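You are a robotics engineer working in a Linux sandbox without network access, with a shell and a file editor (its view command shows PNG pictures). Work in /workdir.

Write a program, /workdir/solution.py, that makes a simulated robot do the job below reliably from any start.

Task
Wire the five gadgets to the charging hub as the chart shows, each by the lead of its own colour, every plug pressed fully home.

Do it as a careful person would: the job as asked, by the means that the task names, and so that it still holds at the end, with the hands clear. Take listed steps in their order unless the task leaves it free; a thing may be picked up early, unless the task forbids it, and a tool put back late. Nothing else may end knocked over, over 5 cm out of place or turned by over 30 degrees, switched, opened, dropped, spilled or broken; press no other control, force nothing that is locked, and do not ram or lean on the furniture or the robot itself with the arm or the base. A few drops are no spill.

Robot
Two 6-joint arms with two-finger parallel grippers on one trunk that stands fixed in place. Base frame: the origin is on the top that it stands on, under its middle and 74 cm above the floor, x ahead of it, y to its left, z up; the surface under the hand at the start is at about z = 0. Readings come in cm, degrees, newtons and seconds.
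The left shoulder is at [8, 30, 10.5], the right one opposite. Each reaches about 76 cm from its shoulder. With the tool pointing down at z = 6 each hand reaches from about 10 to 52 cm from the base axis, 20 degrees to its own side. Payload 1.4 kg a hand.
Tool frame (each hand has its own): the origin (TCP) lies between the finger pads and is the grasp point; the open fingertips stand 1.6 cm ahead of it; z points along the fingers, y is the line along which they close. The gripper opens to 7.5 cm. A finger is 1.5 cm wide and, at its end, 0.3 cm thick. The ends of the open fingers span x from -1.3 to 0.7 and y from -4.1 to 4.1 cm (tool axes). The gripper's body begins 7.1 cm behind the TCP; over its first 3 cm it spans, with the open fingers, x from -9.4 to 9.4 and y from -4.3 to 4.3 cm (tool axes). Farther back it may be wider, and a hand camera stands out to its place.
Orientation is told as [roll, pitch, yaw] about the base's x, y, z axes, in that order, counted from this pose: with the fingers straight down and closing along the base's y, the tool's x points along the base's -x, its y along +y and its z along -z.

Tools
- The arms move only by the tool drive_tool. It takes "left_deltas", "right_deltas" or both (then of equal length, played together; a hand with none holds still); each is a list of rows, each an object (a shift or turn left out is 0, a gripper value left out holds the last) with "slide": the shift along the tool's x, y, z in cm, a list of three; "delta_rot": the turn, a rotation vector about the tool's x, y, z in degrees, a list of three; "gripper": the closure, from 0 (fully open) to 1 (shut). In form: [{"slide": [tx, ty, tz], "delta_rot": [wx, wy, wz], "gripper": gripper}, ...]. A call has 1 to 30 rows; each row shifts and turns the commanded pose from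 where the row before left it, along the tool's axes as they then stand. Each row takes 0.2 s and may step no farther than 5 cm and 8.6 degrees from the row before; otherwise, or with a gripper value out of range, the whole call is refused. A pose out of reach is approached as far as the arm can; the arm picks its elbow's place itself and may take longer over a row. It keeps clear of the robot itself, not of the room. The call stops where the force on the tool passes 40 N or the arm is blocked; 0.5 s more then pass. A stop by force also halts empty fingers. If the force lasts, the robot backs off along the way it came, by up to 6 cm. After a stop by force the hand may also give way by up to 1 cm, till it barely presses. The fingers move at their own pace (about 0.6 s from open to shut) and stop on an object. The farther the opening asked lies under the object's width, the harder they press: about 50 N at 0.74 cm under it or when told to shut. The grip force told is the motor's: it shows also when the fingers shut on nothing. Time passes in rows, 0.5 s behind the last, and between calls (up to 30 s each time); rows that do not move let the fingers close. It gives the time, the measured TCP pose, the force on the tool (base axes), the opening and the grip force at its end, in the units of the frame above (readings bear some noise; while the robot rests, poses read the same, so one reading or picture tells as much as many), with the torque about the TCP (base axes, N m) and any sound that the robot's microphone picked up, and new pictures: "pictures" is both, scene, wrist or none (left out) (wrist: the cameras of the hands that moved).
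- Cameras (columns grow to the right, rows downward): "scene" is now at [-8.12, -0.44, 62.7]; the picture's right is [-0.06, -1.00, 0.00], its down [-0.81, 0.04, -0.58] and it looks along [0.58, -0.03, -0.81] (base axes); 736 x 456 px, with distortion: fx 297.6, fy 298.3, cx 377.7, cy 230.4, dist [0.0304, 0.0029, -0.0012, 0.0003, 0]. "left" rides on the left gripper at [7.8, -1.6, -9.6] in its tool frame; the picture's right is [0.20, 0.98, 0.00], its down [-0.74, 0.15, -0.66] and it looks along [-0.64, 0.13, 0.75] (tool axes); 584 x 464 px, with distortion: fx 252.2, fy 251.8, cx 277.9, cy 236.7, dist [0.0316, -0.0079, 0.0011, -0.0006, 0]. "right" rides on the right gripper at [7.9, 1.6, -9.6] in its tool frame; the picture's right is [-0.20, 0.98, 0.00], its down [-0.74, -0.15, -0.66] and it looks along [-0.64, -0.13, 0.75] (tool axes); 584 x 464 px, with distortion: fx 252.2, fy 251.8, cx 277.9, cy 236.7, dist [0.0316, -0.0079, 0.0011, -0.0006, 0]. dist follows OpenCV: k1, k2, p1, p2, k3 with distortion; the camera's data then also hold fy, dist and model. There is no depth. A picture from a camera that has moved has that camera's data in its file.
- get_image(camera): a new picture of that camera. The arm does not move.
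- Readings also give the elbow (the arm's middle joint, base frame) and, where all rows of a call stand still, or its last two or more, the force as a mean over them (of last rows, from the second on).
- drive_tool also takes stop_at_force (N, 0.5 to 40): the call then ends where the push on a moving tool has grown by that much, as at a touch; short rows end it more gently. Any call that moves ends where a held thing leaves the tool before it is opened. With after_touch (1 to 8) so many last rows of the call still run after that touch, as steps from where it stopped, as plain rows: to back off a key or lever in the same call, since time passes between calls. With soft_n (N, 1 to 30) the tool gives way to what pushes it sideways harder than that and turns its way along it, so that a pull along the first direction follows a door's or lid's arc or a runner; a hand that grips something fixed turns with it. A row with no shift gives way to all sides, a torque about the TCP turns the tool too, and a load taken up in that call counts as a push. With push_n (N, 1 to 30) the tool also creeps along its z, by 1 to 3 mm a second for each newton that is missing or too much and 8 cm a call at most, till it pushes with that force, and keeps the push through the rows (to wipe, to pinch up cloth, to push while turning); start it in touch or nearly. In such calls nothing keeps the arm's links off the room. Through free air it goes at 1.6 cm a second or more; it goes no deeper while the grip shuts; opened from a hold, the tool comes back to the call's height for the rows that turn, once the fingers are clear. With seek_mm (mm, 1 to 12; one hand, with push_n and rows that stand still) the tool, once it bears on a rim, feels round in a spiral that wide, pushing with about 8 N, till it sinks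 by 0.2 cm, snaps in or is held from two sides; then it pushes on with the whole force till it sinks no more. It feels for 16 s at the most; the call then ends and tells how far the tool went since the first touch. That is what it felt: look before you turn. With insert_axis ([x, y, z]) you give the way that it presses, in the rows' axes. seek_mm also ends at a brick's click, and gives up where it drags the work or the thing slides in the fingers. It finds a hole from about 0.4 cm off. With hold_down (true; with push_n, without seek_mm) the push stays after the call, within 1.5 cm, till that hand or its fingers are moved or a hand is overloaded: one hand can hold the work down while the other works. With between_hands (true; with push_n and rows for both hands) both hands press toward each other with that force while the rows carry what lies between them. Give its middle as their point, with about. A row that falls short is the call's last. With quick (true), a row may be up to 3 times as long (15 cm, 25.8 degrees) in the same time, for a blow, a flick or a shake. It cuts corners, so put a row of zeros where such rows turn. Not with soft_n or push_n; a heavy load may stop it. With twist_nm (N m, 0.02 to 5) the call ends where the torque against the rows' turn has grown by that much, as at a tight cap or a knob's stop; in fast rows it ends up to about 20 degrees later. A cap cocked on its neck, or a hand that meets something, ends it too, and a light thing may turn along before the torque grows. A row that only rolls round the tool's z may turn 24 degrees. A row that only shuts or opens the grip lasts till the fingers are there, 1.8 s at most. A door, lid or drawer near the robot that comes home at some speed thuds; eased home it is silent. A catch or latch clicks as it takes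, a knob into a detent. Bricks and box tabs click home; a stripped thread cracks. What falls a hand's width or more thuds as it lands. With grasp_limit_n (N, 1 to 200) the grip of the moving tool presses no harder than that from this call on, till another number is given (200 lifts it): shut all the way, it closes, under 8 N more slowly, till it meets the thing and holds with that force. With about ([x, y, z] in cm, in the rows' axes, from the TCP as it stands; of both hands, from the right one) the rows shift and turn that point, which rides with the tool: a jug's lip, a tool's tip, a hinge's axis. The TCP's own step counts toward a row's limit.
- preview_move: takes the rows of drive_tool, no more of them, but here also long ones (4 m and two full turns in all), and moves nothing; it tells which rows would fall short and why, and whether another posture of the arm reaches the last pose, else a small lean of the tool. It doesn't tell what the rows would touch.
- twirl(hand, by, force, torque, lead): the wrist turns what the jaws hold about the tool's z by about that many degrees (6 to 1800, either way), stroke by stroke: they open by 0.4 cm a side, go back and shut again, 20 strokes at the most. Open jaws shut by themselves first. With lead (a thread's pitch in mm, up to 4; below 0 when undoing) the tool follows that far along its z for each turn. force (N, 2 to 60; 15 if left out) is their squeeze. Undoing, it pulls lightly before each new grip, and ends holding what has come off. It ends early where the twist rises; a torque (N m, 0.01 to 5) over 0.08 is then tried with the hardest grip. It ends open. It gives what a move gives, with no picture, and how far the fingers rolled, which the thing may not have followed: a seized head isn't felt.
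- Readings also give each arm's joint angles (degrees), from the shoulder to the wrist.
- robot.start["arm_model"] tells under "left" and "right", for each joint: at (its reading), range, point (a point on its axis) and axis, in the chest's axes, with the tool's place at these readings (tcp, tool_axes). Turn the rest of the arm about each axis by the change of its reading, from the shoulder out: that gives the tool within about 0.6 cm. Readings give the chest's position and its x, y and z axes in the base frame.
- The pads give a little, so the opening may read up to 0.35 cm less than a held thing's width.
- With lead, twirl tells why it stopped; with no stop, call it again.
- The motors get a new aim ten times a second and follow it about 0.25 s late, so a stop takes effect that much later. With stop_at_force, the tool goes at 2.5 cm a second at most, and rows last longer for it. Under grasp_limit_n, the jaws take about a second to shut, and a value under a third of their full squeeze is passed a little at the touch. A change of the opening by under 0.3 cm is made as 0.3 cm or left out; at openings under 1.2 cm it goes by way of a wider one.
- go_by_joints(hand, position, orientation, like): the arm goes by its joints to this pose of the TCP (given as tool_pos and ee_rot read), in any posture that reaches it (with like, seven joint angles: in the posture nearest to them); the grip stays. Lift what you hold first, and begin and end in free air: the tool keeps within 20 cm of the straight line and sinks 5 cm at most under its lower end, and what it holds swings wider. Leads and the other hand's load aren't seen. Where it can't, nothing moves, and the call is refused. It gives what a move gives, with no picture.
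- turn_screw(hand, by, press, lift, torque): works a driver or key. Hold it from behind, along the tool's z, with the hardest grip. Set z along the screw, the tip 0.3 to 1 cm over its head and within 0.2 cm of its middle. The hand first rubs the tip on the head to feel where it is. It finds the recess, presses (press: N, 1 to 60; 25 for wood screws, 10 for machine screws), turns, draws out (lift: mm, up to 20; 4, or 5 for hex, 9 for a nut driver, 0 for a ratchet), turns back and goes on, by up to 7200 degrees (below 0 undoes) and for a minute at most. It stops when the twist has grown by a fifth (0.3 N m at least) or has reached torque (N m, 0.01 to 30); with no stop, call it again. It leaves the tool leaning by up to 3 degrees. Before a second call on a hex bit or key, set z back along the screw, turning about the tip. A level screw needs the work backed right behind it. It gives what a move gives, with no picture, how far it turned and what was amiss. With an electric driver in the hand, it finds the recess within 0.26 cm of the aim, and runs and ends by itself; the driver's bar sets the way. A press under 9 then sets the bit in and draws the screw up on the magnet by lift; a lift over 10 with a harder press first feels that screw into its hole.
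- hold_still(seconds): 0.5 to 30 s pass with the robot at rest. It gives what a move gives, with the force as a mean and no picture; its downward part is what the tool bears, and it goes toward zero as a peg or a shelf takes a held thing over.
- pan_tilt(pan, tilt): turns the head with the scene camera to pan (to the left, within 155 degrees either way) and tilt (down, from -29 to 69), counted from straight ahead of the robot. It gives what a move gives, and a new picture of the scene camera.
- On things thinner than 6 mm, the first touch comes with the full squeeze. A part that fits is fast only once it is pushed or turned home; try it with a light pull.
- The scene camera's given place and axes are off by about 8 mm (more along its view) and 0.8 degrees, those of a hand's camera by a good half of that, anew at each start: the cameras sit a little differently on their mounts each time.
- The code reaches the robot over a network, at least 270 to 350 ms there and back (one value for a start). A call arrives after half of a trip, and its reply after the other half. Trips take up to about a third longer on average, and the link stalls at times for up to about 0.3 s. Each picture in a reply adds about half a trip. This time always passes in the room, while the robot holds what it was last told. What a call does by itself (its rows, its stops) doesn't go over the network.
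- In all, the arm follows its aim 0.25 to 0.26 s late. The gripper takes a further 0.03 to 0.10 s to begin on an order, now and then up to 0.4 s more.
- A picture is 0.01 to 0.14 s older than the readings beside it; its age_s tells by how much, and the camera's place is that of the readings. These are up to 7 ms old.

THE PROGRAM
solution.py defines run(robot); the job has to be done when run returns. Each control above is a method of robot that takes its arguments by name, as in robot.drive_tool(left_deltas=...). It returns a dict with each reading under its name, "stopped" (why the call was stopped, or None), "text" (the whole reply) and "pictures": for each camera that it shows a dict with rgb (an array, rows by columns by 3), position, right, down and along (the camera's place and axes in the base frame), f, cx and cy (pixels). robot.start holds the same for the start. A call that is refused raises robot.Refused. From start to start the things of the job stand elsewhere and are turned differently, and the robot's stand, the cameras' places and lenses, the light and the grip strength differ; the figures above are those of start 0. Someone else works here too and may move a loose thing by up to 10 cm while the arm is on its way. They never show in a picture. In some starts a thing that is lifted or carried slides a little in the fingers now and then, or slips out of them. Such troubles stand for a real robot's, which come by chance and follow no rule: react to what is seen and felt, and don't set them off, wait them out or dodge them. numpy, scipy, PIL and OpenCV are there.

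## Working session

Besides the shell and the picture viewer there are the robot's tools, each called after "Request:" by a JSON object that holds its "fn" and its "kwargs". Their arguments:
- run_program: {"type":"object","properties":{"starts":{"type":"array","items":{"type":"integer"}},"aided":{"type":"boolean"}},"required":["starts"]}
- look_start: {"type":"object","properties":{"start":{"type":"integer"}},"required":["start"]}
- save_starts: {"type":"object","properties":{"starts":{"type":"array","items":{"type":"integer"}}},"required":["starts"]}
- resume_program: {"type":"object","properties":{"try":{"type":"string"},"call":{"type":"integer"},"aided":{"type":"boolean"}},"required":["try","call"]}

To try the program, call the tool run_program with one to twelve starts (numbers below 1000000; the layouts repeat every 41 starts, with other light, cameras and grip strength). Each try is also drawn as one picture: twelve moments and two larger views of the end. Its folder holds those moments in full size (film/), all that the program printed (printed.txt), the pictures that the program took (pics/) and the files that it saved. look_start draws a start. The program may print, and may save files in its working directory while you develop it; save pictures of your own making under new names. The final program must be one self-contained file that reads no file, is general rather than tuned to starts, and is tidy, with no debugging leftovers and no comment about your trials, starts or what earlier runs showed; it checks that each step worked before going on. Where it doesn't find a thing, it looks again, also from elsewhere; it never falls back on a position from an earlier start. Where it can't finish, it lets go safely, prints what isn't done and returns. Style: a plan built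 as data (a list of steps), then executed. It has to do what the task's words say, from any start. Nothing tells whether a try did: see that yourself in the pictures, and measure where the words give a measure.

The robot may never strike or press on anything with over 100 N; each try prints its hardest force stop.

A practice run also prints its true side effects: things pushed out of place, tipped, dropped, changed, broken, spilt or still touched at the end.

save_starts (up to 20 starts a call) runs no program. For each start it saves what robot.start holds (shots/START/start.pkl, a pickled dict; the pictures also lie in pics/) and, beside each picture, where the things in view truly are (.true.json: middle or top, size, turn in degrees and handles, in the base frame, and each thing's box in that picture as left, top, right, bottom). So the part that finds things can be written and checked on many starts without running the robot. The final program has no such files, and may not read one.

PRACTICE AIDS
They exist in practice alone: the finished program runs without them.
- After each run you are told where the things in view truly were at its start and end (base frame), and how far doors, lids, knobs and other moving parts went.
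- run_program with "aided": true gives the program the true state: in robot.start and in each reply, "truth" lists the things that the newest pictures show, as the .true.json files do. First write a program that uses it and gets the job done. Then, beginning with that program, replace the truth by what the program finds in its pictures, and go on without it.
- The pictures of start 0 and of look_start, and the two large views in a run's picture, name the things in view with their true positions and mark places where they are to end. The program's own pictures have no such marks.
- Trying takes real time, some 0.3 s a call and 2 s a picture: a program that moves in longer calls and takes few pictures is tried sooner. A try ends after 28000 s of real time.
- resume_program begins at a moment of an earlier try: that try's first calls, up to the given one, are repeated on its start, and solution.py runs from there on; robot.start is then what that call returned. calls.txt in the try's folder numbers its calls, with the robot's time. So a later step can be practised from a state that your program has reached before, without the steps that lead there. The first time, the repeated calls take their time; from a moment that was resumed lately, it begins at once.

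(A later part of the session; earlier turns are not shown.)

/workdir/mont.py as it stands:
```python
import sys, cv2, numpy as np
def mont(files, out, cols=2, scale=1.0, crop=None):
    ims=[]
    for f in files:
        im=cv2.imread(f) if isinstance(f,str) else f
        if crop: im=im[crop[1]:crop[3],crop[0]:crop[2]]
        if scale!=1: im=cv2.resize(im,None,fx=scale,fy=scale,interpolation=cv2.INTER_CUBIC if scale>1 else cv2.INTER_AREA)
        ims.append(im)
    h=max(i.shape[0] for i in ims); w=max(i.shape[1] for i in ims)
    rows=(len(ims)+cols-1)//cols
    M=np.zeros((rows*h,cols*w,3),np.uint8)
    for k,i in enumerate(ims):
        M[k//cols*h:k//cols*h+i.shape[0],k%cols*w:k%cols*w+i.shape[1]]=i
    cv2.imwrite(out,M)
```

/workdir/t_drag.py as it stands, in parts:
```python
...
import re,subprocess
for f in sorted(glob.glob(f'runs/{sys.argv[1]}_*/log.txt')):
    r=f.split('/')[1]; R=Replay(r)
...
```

Request:
{"fn": "run_program", "kwargs": {"starts": [903258,521998,680585,335215,239668,333123,637080,376968,120829,736583,404199,10529]}}

```text
start 903258: the program ran to its end; ended at 1235 s after 476 calls; force stops 0; side effects: none; picture: runs/059_start903258/film.png
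truly, at the start (base frame, cm): red lead middle [7.4, 52.9, 0.2]; red wide plug middle [11.9, 65.6, 0.5], turned -29.0 degrees; red small plug middle [15.8, 63.6, 0.6], turned -29.0 degrees; blue lead middle [32.3, 70.4, 0.2]; blue wide plug middle [30.1, 80.2, 0.5], turned 0.0 degrees; blue small plug middle [34.5, 80.1, 0.5], turned 0.0 degrees; white lead middle [30.7, 40.5, 0.2]; white wide plug middle [32.0, 48.5, 0.5], turned 7.0 degrees; white small plug middle [36.3, 48.9, 0.5], turned 7.0 degrees; yellow lead middle [25.4, 20.4, 0.2]; yellow wide plug middle [31.1, 33.3, 0.5], turned -32.0 degrees; yellow small plug middle [34.8, 30.9, 0.6], turned -33.0 degrees; green lead middle [35.9, 27.6, 0.3]; green wide plug middle [33.6, 40.2, 0.5], turned 35.0 degrees; green small plug middle [37.2, 42.6, 0.5], turned 35.0 degrees; wifi router middle [43.5, 29.0, 7.3], turned -79.0 degrees
truly, at the end (base frame, cm): red lead middle [37.7, 55.7, 2.3]; red wide plug middle [42.0, 44.5, 2.9], turned -90.0 degrees; red small plug middle [44.2, 72.9, 2.8], turned -89.0 degrees; blue lead middle [33.3, 55.3, 1.7]; blue wide plug middle [42.0, 51.7, 2.8], turned -91.0 degrees; blue small plug middle [41.5, 60.5, 2.8], turned -89.0 degrees; white lead middle [33.8, 34.8, 1.5]; white wide plug middle [42.0, 37.3, 2.9], turned -89.0 degrees; white small plug middle [43.5, 28.5, 2.8], turned -90.0 degrees; yellow lead middle [31.1, 31.8, 1.4]; yellow wide plug middle [42.0, 48.1, 2.9], turned -89.0 degrees; yellow small plug middle [41.9, 16.6, 2.8], turned -90.0 degrees; green lead middle [30.7, 23.5, 1.0]; green wide plug middle [42.0, 40.9, 2.8], turned -89.0 degrees; green small plug middle [41.2, 4.5, 2.8], turned -90.0 degrees
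Could not plug the white lead into port 5: a cord lies over or against the white plug.
All five gadgets are wired to the hub.

start 521998: the program ran to its end; ended at 1313 s after 516 calls; force stops 0; side effects: none; picture: runs/059_start521998/film.png
truly, at the start (base frame, cm): red lead middle [31.8, 32.4, 0.2]; red wide plug middle [32.7, 42.1, 0.5], turned 32.0 degrees; red small plug middle [36.5, 44.5, 0.6], turned 32.0 degrees; blue lead middle [30.2, 16.8, 0.2]; blue wide plug middle [30.9, 26.9, 0.5], turned -17.0 degrees; blue small plug middle [35.1, 25.5, 0.5], turned -17.0 degrees; white lead middle [35.8, -1.8, 0.2]; white wide plug middle [33.6, 8.1, 0.5], turned 0.0 degrees; white small plug middle [38.0, 8.0, 0.5], turned 0.0 degrees; yellow lead middle [24.3, -31.2, 0.4]; yellow wide plug middle [18.7, -18.3, 0.5], turned 15.0 degrees; yellow small plug middle [23.0, -17.2, 0.6], turned 14.0 degrees; green lead middle [28.1, -24.6, 0.3]; green wide plug middle [31.4, -10.1, 0.5], turned -21.0 degrees; green small plug middle [35.5, -11.6, 0.5], turned -21.0 degrees; pocket radio middle [44.1, 33.7, 4.3], turned -99.0 degrees
truly, at the end (base frame, cm): red lead middle [34.8, 18.7, 1.3]; red wide plug middle [42.0, 4.5, 2.8], turned -91.0 degrees; red small plug middle [44.2, 33.4, 2.8], turned -89.0 degrees; blue lead middle [34.2, 14.1, 1.7]; blue wide plug middle [42.0, 11.7, 2.8], turned -89.0 degrees; blue small plug middle [41.4, 21.2, 2.8], turned -88.0 degrees; white lead middle [33.3, -7.8, 1.4]; white wide plug middle [42.0, -2.7, 2.8], turned -91.0 degrees; white small plug middle [43.5, -11.4, 2.8], turned -91.0 degrees; yellow lead middle [30.9, -5.4, 1.2]; yellow wide plug middle [42.0, 8.1, 2.7], turned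 -91.0 degrees; yellow small plug middle [41.9, -22.2, 2.8], turned -91.0 degrees; green lead middle [30.8, -15.0, 1.1]; green wide plug middle [42.0, 0.9, 2.8], turned -91.0 degrees; green small plug middle [41.2, -34.2, 2.8], turned -91.0 degrees
Could not plug the red lead into port 3: a cord lies over or against the red plug.
Could not plug the blue lead into the battery pack: a cord lies over or against the blue plug.
Could not plug the blue lead into the battery pack: the fingers have not closed on the blue plug alone.
Could not plug the yellow lead into the emergency lantern: a cord lies over or against the yellow plug.
Could not plug the yellow lead into port 2: a cord lies over or against the yellow plug.
Could not plug the yellow lead into port 2: a cord lies over or against the yellow plug.
All five gadgets are wired to the hub.

start 680585: the program ran to its end; ended at 1172 s after 438 calls; force stops 0; side effects: none; picture: runs/059_start680585/film.png
truly, at the start (base frame, cm): red lead middle [19.7, 26.5, 0.2]; blue lead middle [34.9, 31.1, 0.2]; blue wide plug middle [30.5, 38.7, 0.5], turned 39.0 degrees; blue small plug middle [34.0, 41.3, 0.5], turned 39.0 degrees; white lead middle [26.2, 0.5, 0.3]; white wide plug middle [30.2, 7.5, 0.5], turned -13.0 degrees; white small plug middle [34.5, 6.3, 0.5], turned -13.0 degrees; yellow lead middle [20.1, -8.7, 0.2]; yellow wide plug middle [12.2, 2.9, 0.5], turned 26.0 degrees; yellow small plug middle [16.1, 4.8, 0.6], turned 26.0 degrees; green lead middle [29.8, -16.3, 0.2]; green wide plug middle [27.9, -1.4, 0.5], turned -1.0 degrees; green small plug middle [32.3, -1.6, 0.5], turned -1.0 degrees; battery pack middle [41.8, 29.0, 6.9], turned -60.0 degrees; mosquito trap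 middle [45.3, -24.4, 6.8], turned -91.0 degrees; emergency lantern middle [44.6, -14.1, 7.5], turned -89.0 degrees
truly, at the end (base frame, cm): red lead middle [33.9, 27.2, 2.4]; red wide plug middle [42.0, 14.5, 2.8], turned -91.0 degrees; red small plug middle [44.2, 42.3, 2.8], turned -89.0 degrees; blue lead middle [33.2, 25.1, 2.3]; blue wide plug middle [42.0, 21.7, 2.9], turned -90.0 degrees; blue small plug middle [41.5, 30.5, 2.8], turned -89.0 degrees; white lead middle [33.8, 4.1, 1.3]; white wide plug middle [41.9, 7.3, 2.8], turned -89.0 degrees; white small plug middle [43.5, -2.0, 2.8], turned -90.0 degrees; yellow lead middle [31.4, 1.9, 1.5]; yellow wide plug middle [42.0, 18.1, 2.9], turned -90.0 degrees; yellow small plug middle [42.0, -14.2, 2.8], turned -90.0 degrees; green lead middle [30.0, -6.4, 1.0]; green wide plug middle [42.0, 10.9, 2.8], turned -89.0 degrees; green small plug middle [41.2, -24.1, 2.8], turned -93.0 degrees
All five gadgets are wired to the hub.

start 335215: the program ran to its end; ended at 1141 s after 443 calls; force stops 0; side effects: none; picture: runs/059_start335215/film.png
truly, at the start (base frame, cm): red lead middle [24.9, 13.1, 0.2]; red wide plug middle [22.4, 26.0, 0.5], turned -32.0 degrees; red small plug middle [26.1, 23.7, 0.6], turned -32.0 degrees; blue lead middle [32.6, 22.5, 0.2]; blue wide plug middle [29.7, 32.2, 0.5], turned 4.0 degrees; blue small plug middle [34.1, 32.4, 0.5], turned 4.0 degrees; white lead middle [25.4, 1.4, 0.2]; white wide plug middle [17.6, 7.9, 0.5], turned 37.0 degrees; white small plug middle [21.2, 10.5, 0.5], turned 37.0 degrees; yellow lead middle [21.2, -18.6, 0.2]; yellow wide plug middle [17.6, -5.0, 0.5], turned 6.0 degrees; yellow small plug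 middle [21.9, -4.5, 0.6], turned 6.0 degrees; green lead middle [34.6, -14.3, 0.2]; green wide plug middle [37.9, -1.1, 0.5], turned -8.0 degrees; green small plug middle [42.2, -1.9, 0.5], turned -8.0 degrees; pocket radio middle [43.3, 32.3, 4.3], turned -116.0 degrees
truly, at the end (base frame, cm): red lead middle [38.4, 14.8, 1.3]; red wide plug middle [42.0, 4.5, 2.7], turned -90.0 degrees; red small plug middle [44.2, 33.3, 2.8], turned -89.0 degrees; blue lead middle [32.9, 14.8, 1.5]; blue wide plug middle [41.9, 11.7, 2.8], turned -92.0 degrees; blue small plug middle [41.4, 19.7, 2.8], turned -86.0 degrees; white lead middle [33.2, -8.0, 1.8]; white wide plug middle [42.0, -2.7, 2.9], turned -90.0 degrees; white small plug middle [43.5, -12.1, 2.8], turned -90.0 degrees; yellow lead middle [30.8, -7.5, 1.3]; yellow wide plug middle [42.0, 8.1, 2.8], turned -89.0 degrees; yellow small plug middle [42.0, -23.2, 2.8], turned -91.0 degrees; green lead middle [31.2, -15.9, 1.0]; green wide plug middle [42.0, 0.9, 2.8], turned -89.0 degrees; green small plug middle [41.2, -35.3, 2.8], turned -91.0 degrees
All five gadgets are wired to the hub.

start 239668: the program ran to its end; ended at 2861 s after 1096 calls; force stops 0; side effects: none; picture: runs/059_start239668/film.png
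truly, at the start (base frame, cm): red lead middle [27.4, 30.6, 0.2]; blue lead middle [19.2, 20.0, 0.2]; blue wide plug middle [17.3, 30.0, 0.5], turned -2.0 degrees; blue small plug middle [21.7, 29.7, 0.5], turned -2.0 degrees; white lead middle [22.9, -11.7, 0.2]; white wide plug middle [18.8, -3.0, 0.5], turned 13.0 degrees; white small plug middle [23.2, -2.1, 0.5], turned 13.0 degrees; yellow lead middle [28.6, -32.5, 0.2]; yellow wide plug middle [20.8, -20.8, 0.5], turned 25.0 degrees; yellow small plug middle [24.8, -19.0, 0.6], turned 25.0 degrees; green lead middle [39.7, -11.0, 4.8]; green wide plug middle [32.8, -0.4, 0.5], turned 18.0 degrees; green small plug middle [37.0, 0.8, 0.5], turned 18.0 degrees; pocket radio middle [44.0, 32.0, 4.3], turned -79.0 degrees; mosquito trap middle [46.9, -34.2, 6.8], turned -88.0 degrees; emergency lantern middle [46.2, -22.1, 7.5], turned -87.0 degrees
truly, at the end (base frame, cm): red lead middle [36.7, 15.3, 1.5]; red wide plug middle [42.0, 4.5, 2.8], turned -90.0 degrees; red small plug middle [44.2, 32.2, 2.8], turned -90.0 degrees; blue lead middle [33.3, 15.1, 1.6]; blue wide plug middle [42.0, 11.7, 2.8], turned -90.0 degrees; blue small plug middle [41.5, 20.5, 2.8], turned -88.0 degrees; white lead middle [33.5, -7.7, 1.3]; white wide plug middle [42.0, -2.7, 2.8], turned -90.0 degrees; white small plug middle [43.5, -12.2, 2.8], turned -90.0 degrees; yellow lead middle [31.0, -8.0, 1.3]; yellow wide plug middle [42.0, 8.1, 2.8], turned -89.0 degrees; yellow small plug middle [42.0, -21.9, 2.8], turned -90.0 degrees; green lead middle [33.7, -15.7, 1.8]; green wide plug middle [42.0, 0.9, 2.8], turned -89.0 degrees; green small plug middle [41.2, -34.2, 2.8], turned -90.0 degrees
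Could not plug in the leads that arch over a gadget: the green plug does not go into the mosquito trap.
Could not plug the green lead into the mosquito trap: the green plug does not lie as it should.
Could not plug the green lead into the mosquito trap: the green plug does not lie as it should.
Could not plug the green lead into the mosquito trap: the left arm stopped: stopped in row 2 (left hand): the held thing left the tool; the commanded pose is now the measured one.
Could not plug the green lead into the mosquito trap: a cord lies over or against the green plug.
Could not plug the green lead into port 4: the right arm stopped: it fell short.
Could not plug the green lead into port 4: the right arm stopped: stopped in row 3 (right hand): the held thing left the tool; the commanded pose is now the measured one.
Could not plug the green lead into port 4: the green plug does not lie as it should.
Could not plug the green lead into the mosquito trap: the right arm cannot reach that far.
Could not plug the green lead into the mosquito trap: the right arm cannot reach that far.
Could not plug the green lead into the mosquito trap: the green plug lies otherwise than it seemed.
Could not plug the green lead into the mosquito trap: the green plug lies otherwise than it seemed.
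Could not plug the green lead into the mosquito trap: the green plug lies otherwise than it seemed.
Could not plug the green lead into the mosquito trap: the green plug lies otherwise than it seemed.
Could not plug the green lead into the mosquito trap: the green plug lies otherwise than it seemed.
All five gadgets are wired to the hub.

start 333123: the program ran to its end; ended at 1201 s after 465 calls; force stops 0; side effects: none; picture: runs/059_start333123/film.png
truly, at the start (base frame, cm): red lead middle [23.1, 16.7, 0.2]; red wide plug middle [21.4, 29.8, 0.5], turned 5.0 degrees; red small plug middle [25.8, 30.2, 0.6], turned 5.0 degrees; blue lead middle [34.5, 20.5, 0.2]; blue wide plug middle [31.5, 30.1, 0.5], turned 5.0 degrees; blue small plug middle [35.9, 30.3, 0.5], turned 5.0 degrees; white lead middle [28.5, -4.6, 0.2]; white wide plug middle [26.6, 5.3, 0.5], turned -2.0 degrees; white small plug middle [31.0, 5.1, 0.5], turned -2.0 degrees; yellow lead middle [32.9, -35.9, 0.2]; yellow wide plug middle [32.0, -21.9, 0.5], turned -5.0 degrees; yellow small plug middle [36.4, -22.3, 0.6], turned -5.0 degrees; green lead middle [32.3, -27.1, 0.3]; green wide plug middle [27.8, -14.5, 0.5], turned 37.0 degrees; green small plug middle [31.4, -11.9, 0.5], turned 37.0 degrees; pocket radio middle [42.7, 28.1, 4.3], turned -77.0 degrees
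truly, at the end (base frame, cm): red lead middle [34.7, 13.7, 2.4]; red wide plug middle [42.0, -0.5, 2.8], turned -90.0 degrees; red small plug middle [44.2, 27.9, 2.8], turned -89.0 degrees; blue lead middle [35.9, 7.6, 1.6]; blue wide plug middle [42.0, 6.7, 2.8], turned -90.0 degrees; blue small plug middle [41.5, 16.2, 2.8], turned -87.0 degrees; white lead middle [33.3, -13.3, 1.5]; white wide plug middle [42.0, -7.7, 2.9], turned -89.0 degrees; white small plug middle [43.5, -17.6, 2.8], turned -91.0 degrees; yellow lead middle [30.4, -12.0, 1.4]; yellow wide plug middle [42.0, 3.0, 2.8], turned -89.0 degrees; yellow small plug middle [41.5, -27.9, 2.8], turned -98.0 degrees; green lead middle [30.4, -21.3, 1.2]; green wide plug middle [42.0, -4.1, 2.8], turned -90.0 degrees; green small plug middle [41.2, -39.9, 2.8], turned -90.0 degrees
Could not plug the blue lead into the battery pack: the right arm cannot reach the socket.
Could not plug the blue lead into the battery pack: the fingers have not closed on the blue plug alone.
All five gadgets are wired to the hub.

start 637080: the program ran to its end; ended at 1292 s after 491 calls; force stops 0; side effects: none; picture: runs/059_start637080/film.png
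truly, at the start (base frame, cm): red lead middle [19.4, 41.1, 0.3]; red wide plug middle [16.4, 54.9, 0.5], turned 6.0 degrees; red small plug middle [21.1, 54.1, 0.6], turned 7.0 degrees; blue lead middle [26.6, 39.0, 0.4]; blue wide plug middle [31.1, 47.8, 0.5], turned -37.0 degrees; blue small plug middle [34.0, 45.8, 0.5], turned -38.0 degrees; white lead middle [21.7, 10.7, 0.2]; white wide plug middle [18.3, 20.5, 0.5], turned -2.0 degrees; white small plug middle [22.7, 20.2, 0.5], turned -2.0 degrees; yellow lead middle [9.7, -6.6, 0.2]; yellow wide plug middle [16.0, 6.0, 0.5], turned -36.0 degrees; yellow small plug middle [19.6, 3.4, 0.6], turned -35.0 degrees; green lead middle [31.3, 5.4, 0.2]; green wide plug middle [36.1, 19.6, 0.5], turned -27.0 degrees; green small plug middle [39.9, 17.5, 0.5], turned -27.0 degrees; battery pack middle [46.3, 41.5, 6.9], turned -78.0 degrees
truly, at the end (base frame, cm): red lead middle [35.9, 36.8, 2.1]; red wide plug middle [42.0, 24.5, 2.9], turned -90.0 degrees; red small plug middle [44.2, 54.0, 2.8], turned -90.0 degrees; blue lead middle [33.4, 36.3, 1.4]; blue wide plug middle [42.0, 31.7, 2.8], turned -90.0 degrees; blue small plug middle [41.5, 41.6, 2.8], turned -89.0 degrees; white lead middle [33.4, 11.3, 1.7]; white wide plug middle [42.0, 17.3, 2.8], turned -90.0 degrees; white small plug middle [43.5, 8.5, 2.8], turned -90.0 degrees; yellow lead middle [31.0, 12.1, 1.3]; yellow wide plug middle [42.0, 28.1, 2.9], turned -90.0 degrees; yellow small plug middle [42.0, -3.7, 2.8], turned -90.0 degrees; green lead middle [30.4, 2.8, 1.0]; green wide plug middle [42.0, 20.9, 2.8], turned -89.0 degrees; green small plug middle [41.2, -15.1, 2.8], turned -91.0 degrees
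Could not plug the white lead into the wifi router: the white plug does not go into the wifi router.
All five gadgets are wired to the hub.

start 376968: the program ran to its end; ended at 1331 s after 529 calls; force stops 0; side effects: none; picture: runs/059_start376968/film.png
truly, at the start (base frame, cm): red lead middle [28.0, 13.5, 0.2]; red wide plug middle [19.7, 24.3, 0.5], turned 28.0 degrees; red small plug middle [23.6, 26.4, 0.6], turned 28.0 degrees; blue lead middle [41.2, 23.4, 0.2]; blue wide plug middle [41.4, 33.5, 0.5], turned -14.0 degrees; blue small plug middle [45.6, 32.4, 0.5], turned -14.0 degrees; white lead middle [17.9, -12.1, 0.2]; white wide plug middle [20.1, -2.3, 0.5], turned -25.0 degrees; white small plug middle [24.0, -4.3, 0.5], turned -25.0 degrees; yellow lead middle [19.3, -40.6, 0.2]; yellow wide plug middle [17.5, -26.7, 0.5], turned -2.0 degrees; yellow small plug middle [21.9, -26.8, 0.6], turned -2.0 degrees; green lead middle [38.3, -33.0, 0.2]; green wide plug middle [42.9, -22.7, 0.5], turned 19.0 degrees; green small plug middle [47.1, -21.4, 0.5], turned 19.0 degrees; emergency lantern middle [46.9, -32.4, 7.5], turned -82.0 degrees
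truly, at the end (base frame, cm): red lead middle [33.8, 7.8, 1.3]; red wide plug middle [42.0, -5.5, 2.7], turned -90.0 degrees; red small plug middle [44.1, 20.0, 2.7], turned -89.0 degrees; blue lead middle [33.1, 6.3, 1.4]; blue wide plug middle [42.0, 1.7, 2.8], turned -91.0 degrees; blue small plug middle [41.4, 10.8, 2.8], turned -87.0 degrees; white lead middle [33.2, -17.9, 1.6]; white wide plug middle [42.0, -12.7, 2.8], turned -90.0 degrees; white small plug middle [43.5, -21.6, 2.8], turned -90.0 degrees; yellow lead middle [30.6, -17.2, 1.0]; yellow wide plug middle [42.0, -1.9, 2.8], turned -90.0 degrees; yellow small plug middle [42.0, -32.2, 2.8], turned -90.0 degrees; green lead middle [31.8, -26.7, 0.9]; green wide plug middle [42.0, -9.2, 2.8], turned -89.0 degrees; green small plug middle [41.2, -46.1, 2.8], turned -91.0 degrees
Could not stand the gadgets against the rail: the wifi router was missed.
Could not plug the blue lead into the battery pack: no hand can get at the blue plug for the gadget.
Could not plug the blue lead into the battery pack: no hand can get at the blue plug for the gadget.
All five gadgets are wired to the hub.

start 120829: the program ran to its end; ended at 1187 s after 464 calls; force stops 0; side effects: none; picture: runs/059_start120829/film.png
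truly, at the start (base frame, cm): red lead middle [21.4, 30.1, 0.3]; blue lead middle [25.1, 25.9, 0.2]; blue wide plug middle [22.6, 35.7, 0.5], turned 1.0 degrees; blue small plug middle [27.1, 35.7, 0.5], turned 1.0 degrees; white lead middle [20.0, -10.4, 0.2]; white wide plug middle [17.7, -0.6, 0.5], turned 1.0 degrees; white small plug middle [22.1, -0.6, 0.5], turned 1.0 degrees; yellow lead middle [23.2, -27.4, 0.2]; yellow wide plug middle [19.6, -13.8, 0.5], turned 6.0 degrees; yellow small plug middle [24.0, -13.3, 0.6], turned 6.0 degrees; green lead middle [38.2, -27.9, 0.2]; green wide plug middle [32.1, -14.2, 0.5], turned 16.0 degrees; green small plug middle [36.4, -13.1, 0.5], turned 16.0 degrees; battery pack middle [47.1, 26.2, 6.9], turned -90.0 degrees; pocket radio middle [43.6, 37.6, 4.3], turned -102.0 degrees; emergency lantern middle [46.1, -18.7, 7.5], turned -94.0 degrees
truly, at the end (base frame, cm): red lead middle [34.6, 23.7, 1.7]; red wide plug middle [42.0, 9.5, 2.8], turned -91.0 degrees; red small plug middle [44.2, 37.4, 2.8], turned -90.0 degrees; blue lead middle [33.2, 21.1, 1.5]; blue wide plug middle [42.0, 16.7, 2.8], turned -91.0 degrees; blue small plug middle [41.5, 26.1, 2.8], turned -88.0 degrees; white lead middle [33.2, -3.1, 1.5]; white wide plug middle [42.0, 2.3, 2.8], turned -90.0 degrees; white small plug middle [43.5, -7.0, 2.8], turned -91.0 degrees; yellow lead middle [30.9, -2.8, 1.3]; yellow wide plug middle [42.0, 13.1, 2.8], turned -90.0 degrees; yellow small plug middle [42.0, -18.7, 2.8], turned -90.0 degrees; green lead middle [30.5, -12.3, 1.0]; green wide plug middle [42.0, 5.9, 2.8], turned -88.0 degrees; green small plug middle [41.2, -30.7, 2.8], turned -93.0 degrees
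All five gadgets are wired to the hub.

start 736583: the program ran to its end; ended at 1493 s after 576 calls; force stops 0; side effects: none; picture: runs/059_start736583/film.png
truly, at the start (base frame, cm): red lead middle [24.3, 20.4, 0.2]; red wide plug middle [23.9, 33.9, 0.5], turned -8.0 degrees; red small plug middle [28.3, 33.4, 0.6], turned -8.0 degrees; blue lead middle [37.9, 10.2, 0.2]; blue wide plug middle [32.5, 18.7, 0.5], turned 20.0 degrees; blue small plug middle [36.7, 20.1, 0.5], turned 20.0 degrees; white lead middle [21.1, -19.0, 0.2]; white wide plug middle [21.5, -8.9, 0.5], turned -15.0 degrees; white small plug middle [25.7, -10.2, 0.5], turned -15.0 degrees; yellow lead middle [27.4, -27.4, 0.3]; yellow wide plug middle [30.2, -14.3, 0.5], turned -10.0 degrees; yellow small plug middle [34.6, -15.0, 0.6], turned -10.0 degrees; green lead middle [32.0, -36.4, 0.2]; green wide plug middle [29.3, -21.8, 0.5], turned 7.0 degrees; green small plug middle [33.7, -21.4, 0.5], turned 7.0 degrees; pocket radio middle [44.7, 29.7, 4.3], turned -82.0 degrees
truly, at the end (base frame, cm): red lead middle [35.2, 12.3, 1.9]; red wide plug middle [42.0, -0.5, 2.8], turned -90.0 degrees; red small plug middle [44.2, 29.4, 2.8], turned -90.0 degrees; blue lead middle [33.5, 10.4, 1.8]; blue wide plug middle [42.0, 6.7, 2.9], turned -91.0 degrees; blue small plug middle [41.5, 16.3, 2.8], turned -89.0 degrees; white lead middle [33.3, -13.5, 1.7]; white wide plug middle [42.0, -7.7, 2.9], turned -90.0 degrees; white small plug middle [43.5, -17.9, 2.8], turned -89.0 degrees; yellow lead middle [30.7, -11.6, 1.2]; yellow wide plug middle [42.0, 3.0, 2.8], turned -89.0 degrees; yellow small plug middle [41.9, -27.4, 2.8], turned -91.0 degrees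; green lead middle [31.4, -21.5, 1.0]; green wide plug middle [42.0, -4.1, 2.8], turned -89.0 degrees; green small plug middle [41.2, -40.3, 2.8], turned -92.0 degrees
Could not stand the gadgets against the rail: the battery pack was missed.
Could not stand the gadgets against the rail: the battery pack was missed.
Could not plug the yellow lead into the emergency lantern: the fingers have not closed on the yellow plug alone.
Could not plug the yellow lead into the emergency lantern: the fingers have not closed on the yellow plug alone.
Could not plug the yellow lead into the emergency lantern: the fingers have not closed on the yellow plug alone.
Could not plug the yellow lead into the emergency lantern: the yellow plug lies otherwise than it seemed.
All five gadgets are wired to the hub.

start 404199: the program ran to its end; ended at 1151 s after 433 calls; force stops 0; side effects: none; picture: runs/059_start404199/film.png
truly, at the start (base frame, cm): red lead middle [14.6, 15.8, 0.2]; red wide plug middle [21.1, 27.7, 0.5], turned -38.0 degrees; red small plug middle [24.6, 25.0, 0.6], turned -38.0 degrees; blue lead middle [32.1, 12.7, 0.2]; blue wide plug middle [32.0, 22.8, 0.5], turned -12.0 degrees; blue small plug middle [36.3, 21.7, 0.5], turned -12.0 degrees; white lead middle [32.5, -10.8, 0.2]; white wide plug middle [32.6, -0.7, 0.5], turned -13.0 degrees; white small plug middle [36.9, -1.8, 0.5], turned -13.0 degrees; yellow lead middle [19.2, -37.1, 0.2]; yellow wide plug middle [15.8, -23.5, 0.5], turned 5.0 degrees; yellow small plug middle [20.1, -23.1, 0.6], turned 5.0 degrees; green lead middle [35.9, -27.9, 0.2]; green wide plug middle [36.3, -13.7, 0.5], turned 5.0 degrees; green small plug middle [40.6, -13.4, 0.5], turned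 5.0 degrees; wifi router middle [48.1, -22.2, 7.3], turned -90.0 degrees
truly, at the end (base frame, cm): red lead middle [34.0, 7.8, 2.4]; red wide plug middle [42.0, -5.5, 2.8], turned -91.0 degrees; red small plug middle [44.2, 23.0, 2.8], turned -90.0 degrees; blue lead middle [33.5, 5.3, 2.4]; blue wide plug middle [42.0, 1.7, 2.8], turned -91.0 degrees; blue small plug middle [41.5, 11.0, 2.8], turned -89.0 degrees; white lead middle [33.2, -17.9, 1.6]; white wide plug middle [42.0, -12.7, 2.8], turned -90.0 degrees; white small plug middle [43.5, -22.3, 2.8], turned -91.0 degrees; yellow lead middle [30.8, -17.5, 1.5]; yellow wide plug middle [42.0, -1.9, 2.9], turned -90.0 degrees; yellow small plug middle [42.0, -33.0, 2.8], turned -90.0 degrees; green lead middle [30.1, -25.9, 1.0]; green wide plug middle [42.0, -9.1, 2.8], turned -90.0 degrees; green small plug middle [41.2, -43.7, 2.8], turned -90.0 degrees
Could not stand the gadgets against the rail: the left arm stopped: stopped in row 7 (left hand): the held thing left the tool; the commanded pose is now the measured one.
Could not stand the gadgets against the rail: the left arm stopped: stopped in row 12 (left hand): the held thing left the tool; the commanded pose is now the measured one.
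Could not plug the yellow lead into the emergency lantern: the yellow plug lies otherwise than it seemed.
All five gadgets are wired to the hub.

start 10529: the program ran to its end; ended at 1268 s after 493 calls; force stops 0; side effects: none; picture: runs/059_start10529/film.png
truly, at the start (base frame, cm): red lead middle [19.3, 24.8, 0.2]; blue lead middle [34.2, 30.5, 0.2]; blue wide plug middle [31.0, 40.1, 0.5], turned 6.0 degrees; blue small plug middle [35.4, 40.4, 0.5], turned 6.0 degrees; white lead middle [31.1, 9.9, 0.2]; white wide plug middle [26.5, 18.6, 0.5], turned 21.0 degrees; white small plug middle [30.7, 20.0, 0.5], turned 21.0 degrees; yellow lead middle [9.6, -7.4, 0.2]; yellow wide plug middle [12.1, 6.5, 0.5], turned -19.0 degrees; yellow small plug middle [16.3, 5.0, 0.6], turned -19.0 degrees; green lead middle [34.8, -18.7, 0.2]; green wide plug middle [33.9, -4.7, 0.5], turned 14.0 degrees; green small plug middle [38.2, -3.8, 0.5], turned 14.0 degrees; battery pack middle [43.2, 29.2, 6.9], turned -99.0 degrees; mosquito trap middle [40.7, -25.2, 6.8], turned -103.0 degrees; pocket radio middle [46.0, 41.8, 4.3], turned -105.0 degrees
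truly, at the end (base frame, cm): red lead middle [35.3, 27.9, 2.1]; red wide plug middle [42.0, 14.5, 2.8], turned -91.0 degrees; red small plug middle [44.2, 41.6, 2.8], turned -90.0 degrees; blue lead middle [33.1, 25.5, 1.3]; blue wide plug middle [42.0, 21.7, 2.8], turned -91.0 degrees; blue small plug middle [41.4, 30.4, 2.8], turned -84.0 degrees; white lead middle [37.5, 7.4, 1.3]; white wide plug middle [42.0, 7.3, 2.9], turned -90.0 degrees; white small plug middle [43.5, -1.7, 2.8], turned -91.0 degrees; yellow lead middle [31.0, 1.0, 1.2]; yellow wide plug middle [42.0, 18.1, 2.8], turned -90.0 degrees; yellow small plug middle [42.0, -12.3, 2.8], turned -90.0 degrees; green lead middle [31.5, -6.4, 1.4]; green wide plug middle [42.0, 10.9, 2.8], turned -89.0 degrees; green small plug middle [41.2, -24.8, 2.8], turned -91.0 degrees
Could not plug the white lead into port 5: a cord lies over or against the white plug.
All five gadgets are wired to the hub.
```

```bash
cd /workdir && cmp solution.py final_059.py && echo same && ls runs/059_start333123 runs/059_start333123/film && ls runs/059_start333123/pics | tail -6
```

```text
same
runs/059_start333123:
calls.txt
film
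film.png
pics
printed.txt
solution.py

runs/059_start333123/film:
00_0s.png
01_25s.png
02_102s.png
03_169s.png
04_307s.png
05_469s.png
06_581s.png
07_708s.png
08_870s.png
09_977s.png
10_1196s.png
11_1201s.png
498_left.json
498_left.png
508_scene.json
508_scene.png
509_scene.json
509_scene.png
```

View /workdir/runs/059_start333123/film.png

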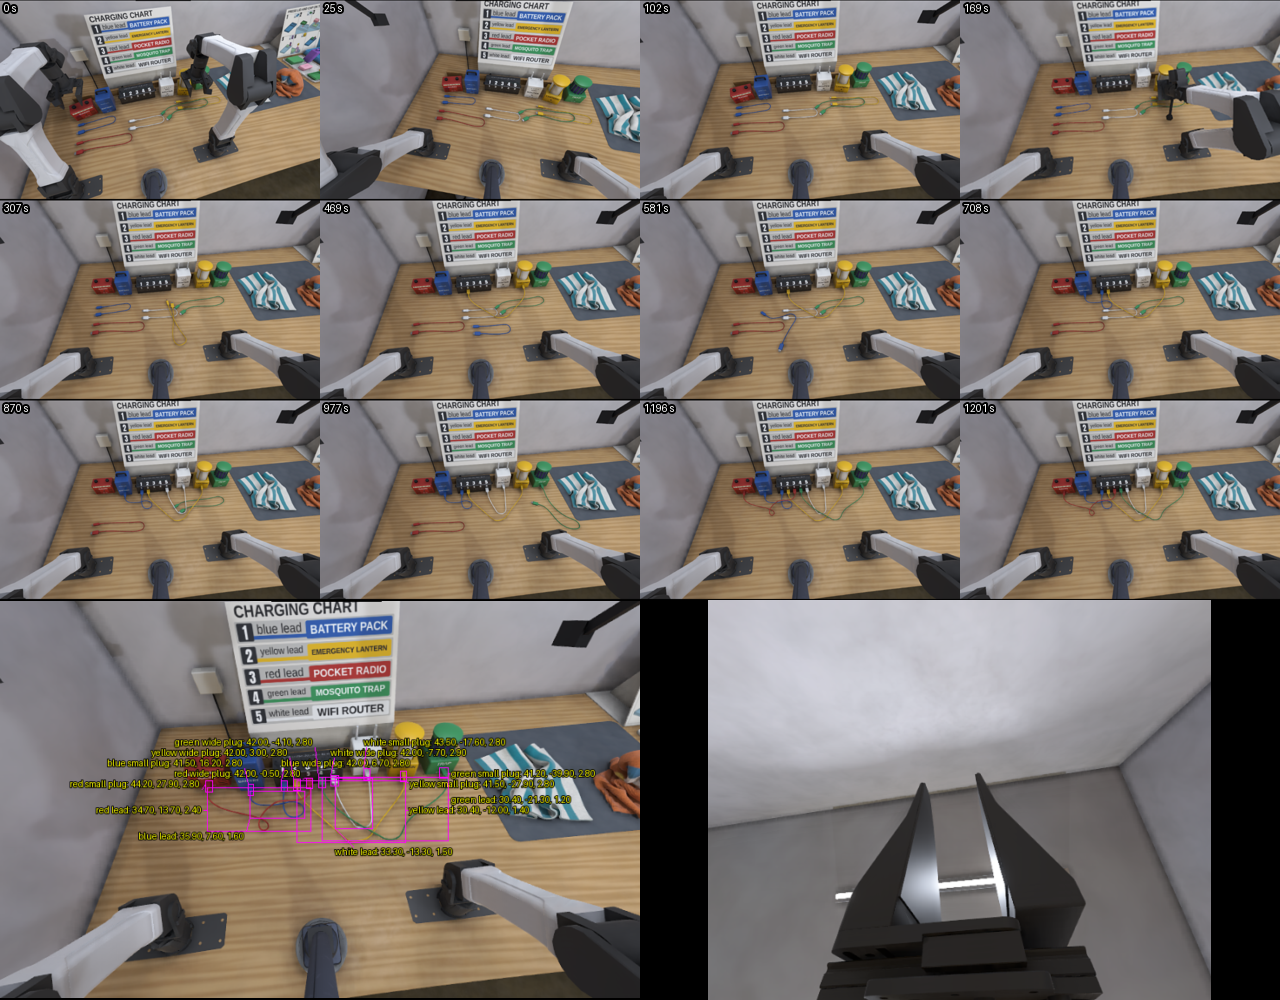

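```bash
cd /workdir && cat > ends.py <<'E'
import sys,glob,json,cv2,numpy as np
from prog import View
from mont import mont
ims=[]
for r in sorted(glob.glob(f'runs/{sys.argv[1]}_*')):
    f=sorted(glob.glob(r+'/pics/*_scene.png'),key=lambda s:int(s.split('/')[-1].split('_')[0]))[-1]
    im=cv2.imread(f); hsv=cv2.cvtColor(im,cv2.COLOR_BGR2HSV)
    c=cv2.resize(im[110:310,170:590],None,fx=1.45,fy=1.45,interpolation=cv2.INTER_CUBIC) if '--hi' not in sys.argv else cv2.resize(im[0:260,170:720],None,fx=1.1,fy=1.1)
    cv2.putText(c,r[9:],(4,c.shape[0]-8),0,0.6,(0,0,0),2); ims.append(c)
mont(ims,'v/ends.png',3)
E
python3 ends.py 059 && echo ok; head -c 600 runs/059_start333123/calls.txt; grep -c -i snap runs/059_start333123/calls.txt; ls runs/059_start333123/pics | grep "right.png" | tr '\n' ' '
```

```text
ok
1 2.1 s drive_tool
2 3.2 s go_by_joints
3 6.0 s drive_tool
4 8.2 s drive_tool
5 9.2 s go_by_joints
6 12.2 s drive_tool
7 13.5 s pan_tilt
8 15.6 s pan_tilt
9 17.6 s pan_tilt
10 21.8 s pan_tilt
11 23.6 s pan_tilt
12 25.2 s pan_tilt
13 28.3 s drive_tool
14 30.5 s drive_tool
15 32.5 s drive_tool
16 34.5 s drive_tool
17 36.6 s drive_tool
18 38.3 s drive_tool
19 40.3 s drive_tool
20 42.7 s drive_tool
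21 45.0 s drive_tool
22 47.8 s drive_tool
23 50.6 s drive_tool
24 52.4 s drive_tool
25 53.5 s go_by_joints
26 56.3 s drive_tool
27 59.2 s drive_tool
28 61.5 s drive_tool
29 63.5 s drive_tool
30 65.5 s d0
000_right.png 036_right.png 037_right.png 038_right.png 040_right.png 041_right.png 042_right.png 044_right.png 045_right.png 046_right.png 048_right.png 049_right.png 077_right.png 083_right.png 090_right.png 102_right.png 124_right.png 146_right.png 150_right.png 152_right.png 153_right.png 156_right.png 213_right.png 220_right.png 221_right.png 223_right.png 226_right.png 288_right.png 296_right.png 297_right.png 299_right.png 302_right.png 314_right.png 332_right.png 339_right.png 340_right.png 341_right.png 344_right.png 356_right.png 362_right.png 363_right.png 364_right.png 367_right.png 380_right.png 399_right.png 406_right.png 407_right.png 408_right.png 411_right.png 424_right.png 430_right.png 431_right.png 432_right.png 435_right.png 
```

View /workdir/v/ends.png

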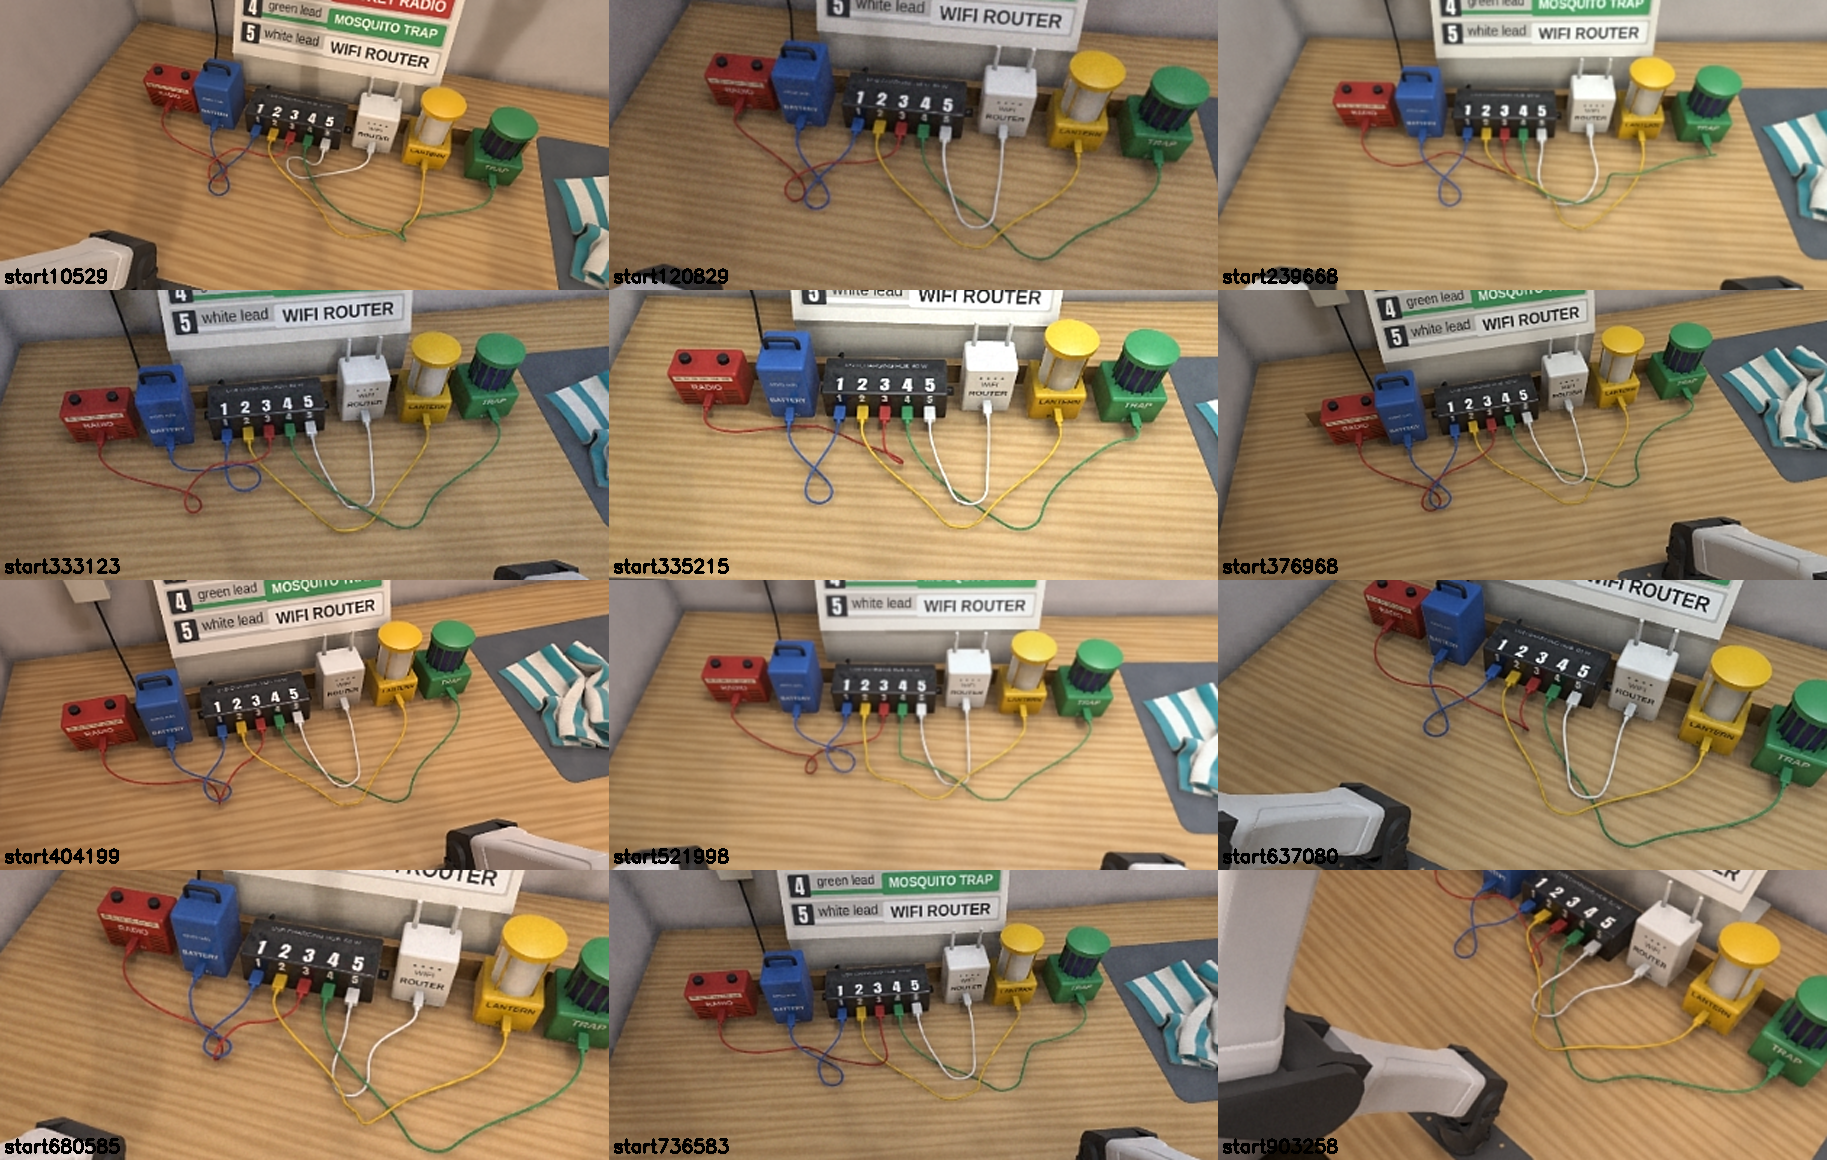

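```bash
cd /workdir && python3 - <<'E'
import cv2,numpy as np
from mont import mont
r='runs/059_start333123/pics/'
mont([np.ascontiguousarray(cv2.imread(r+f'{n}_right.png')[::-1,::-1]) for n in (150,339,406)]+[cv2.resize(cv2.imread(r+'509_scene.png')[120:250,380:540],None,fx=3.5,fy=3.5,interpolation=cv2.INTER_CUBIC)],'v/a.png',2)
E
```

```text
(no output)
```

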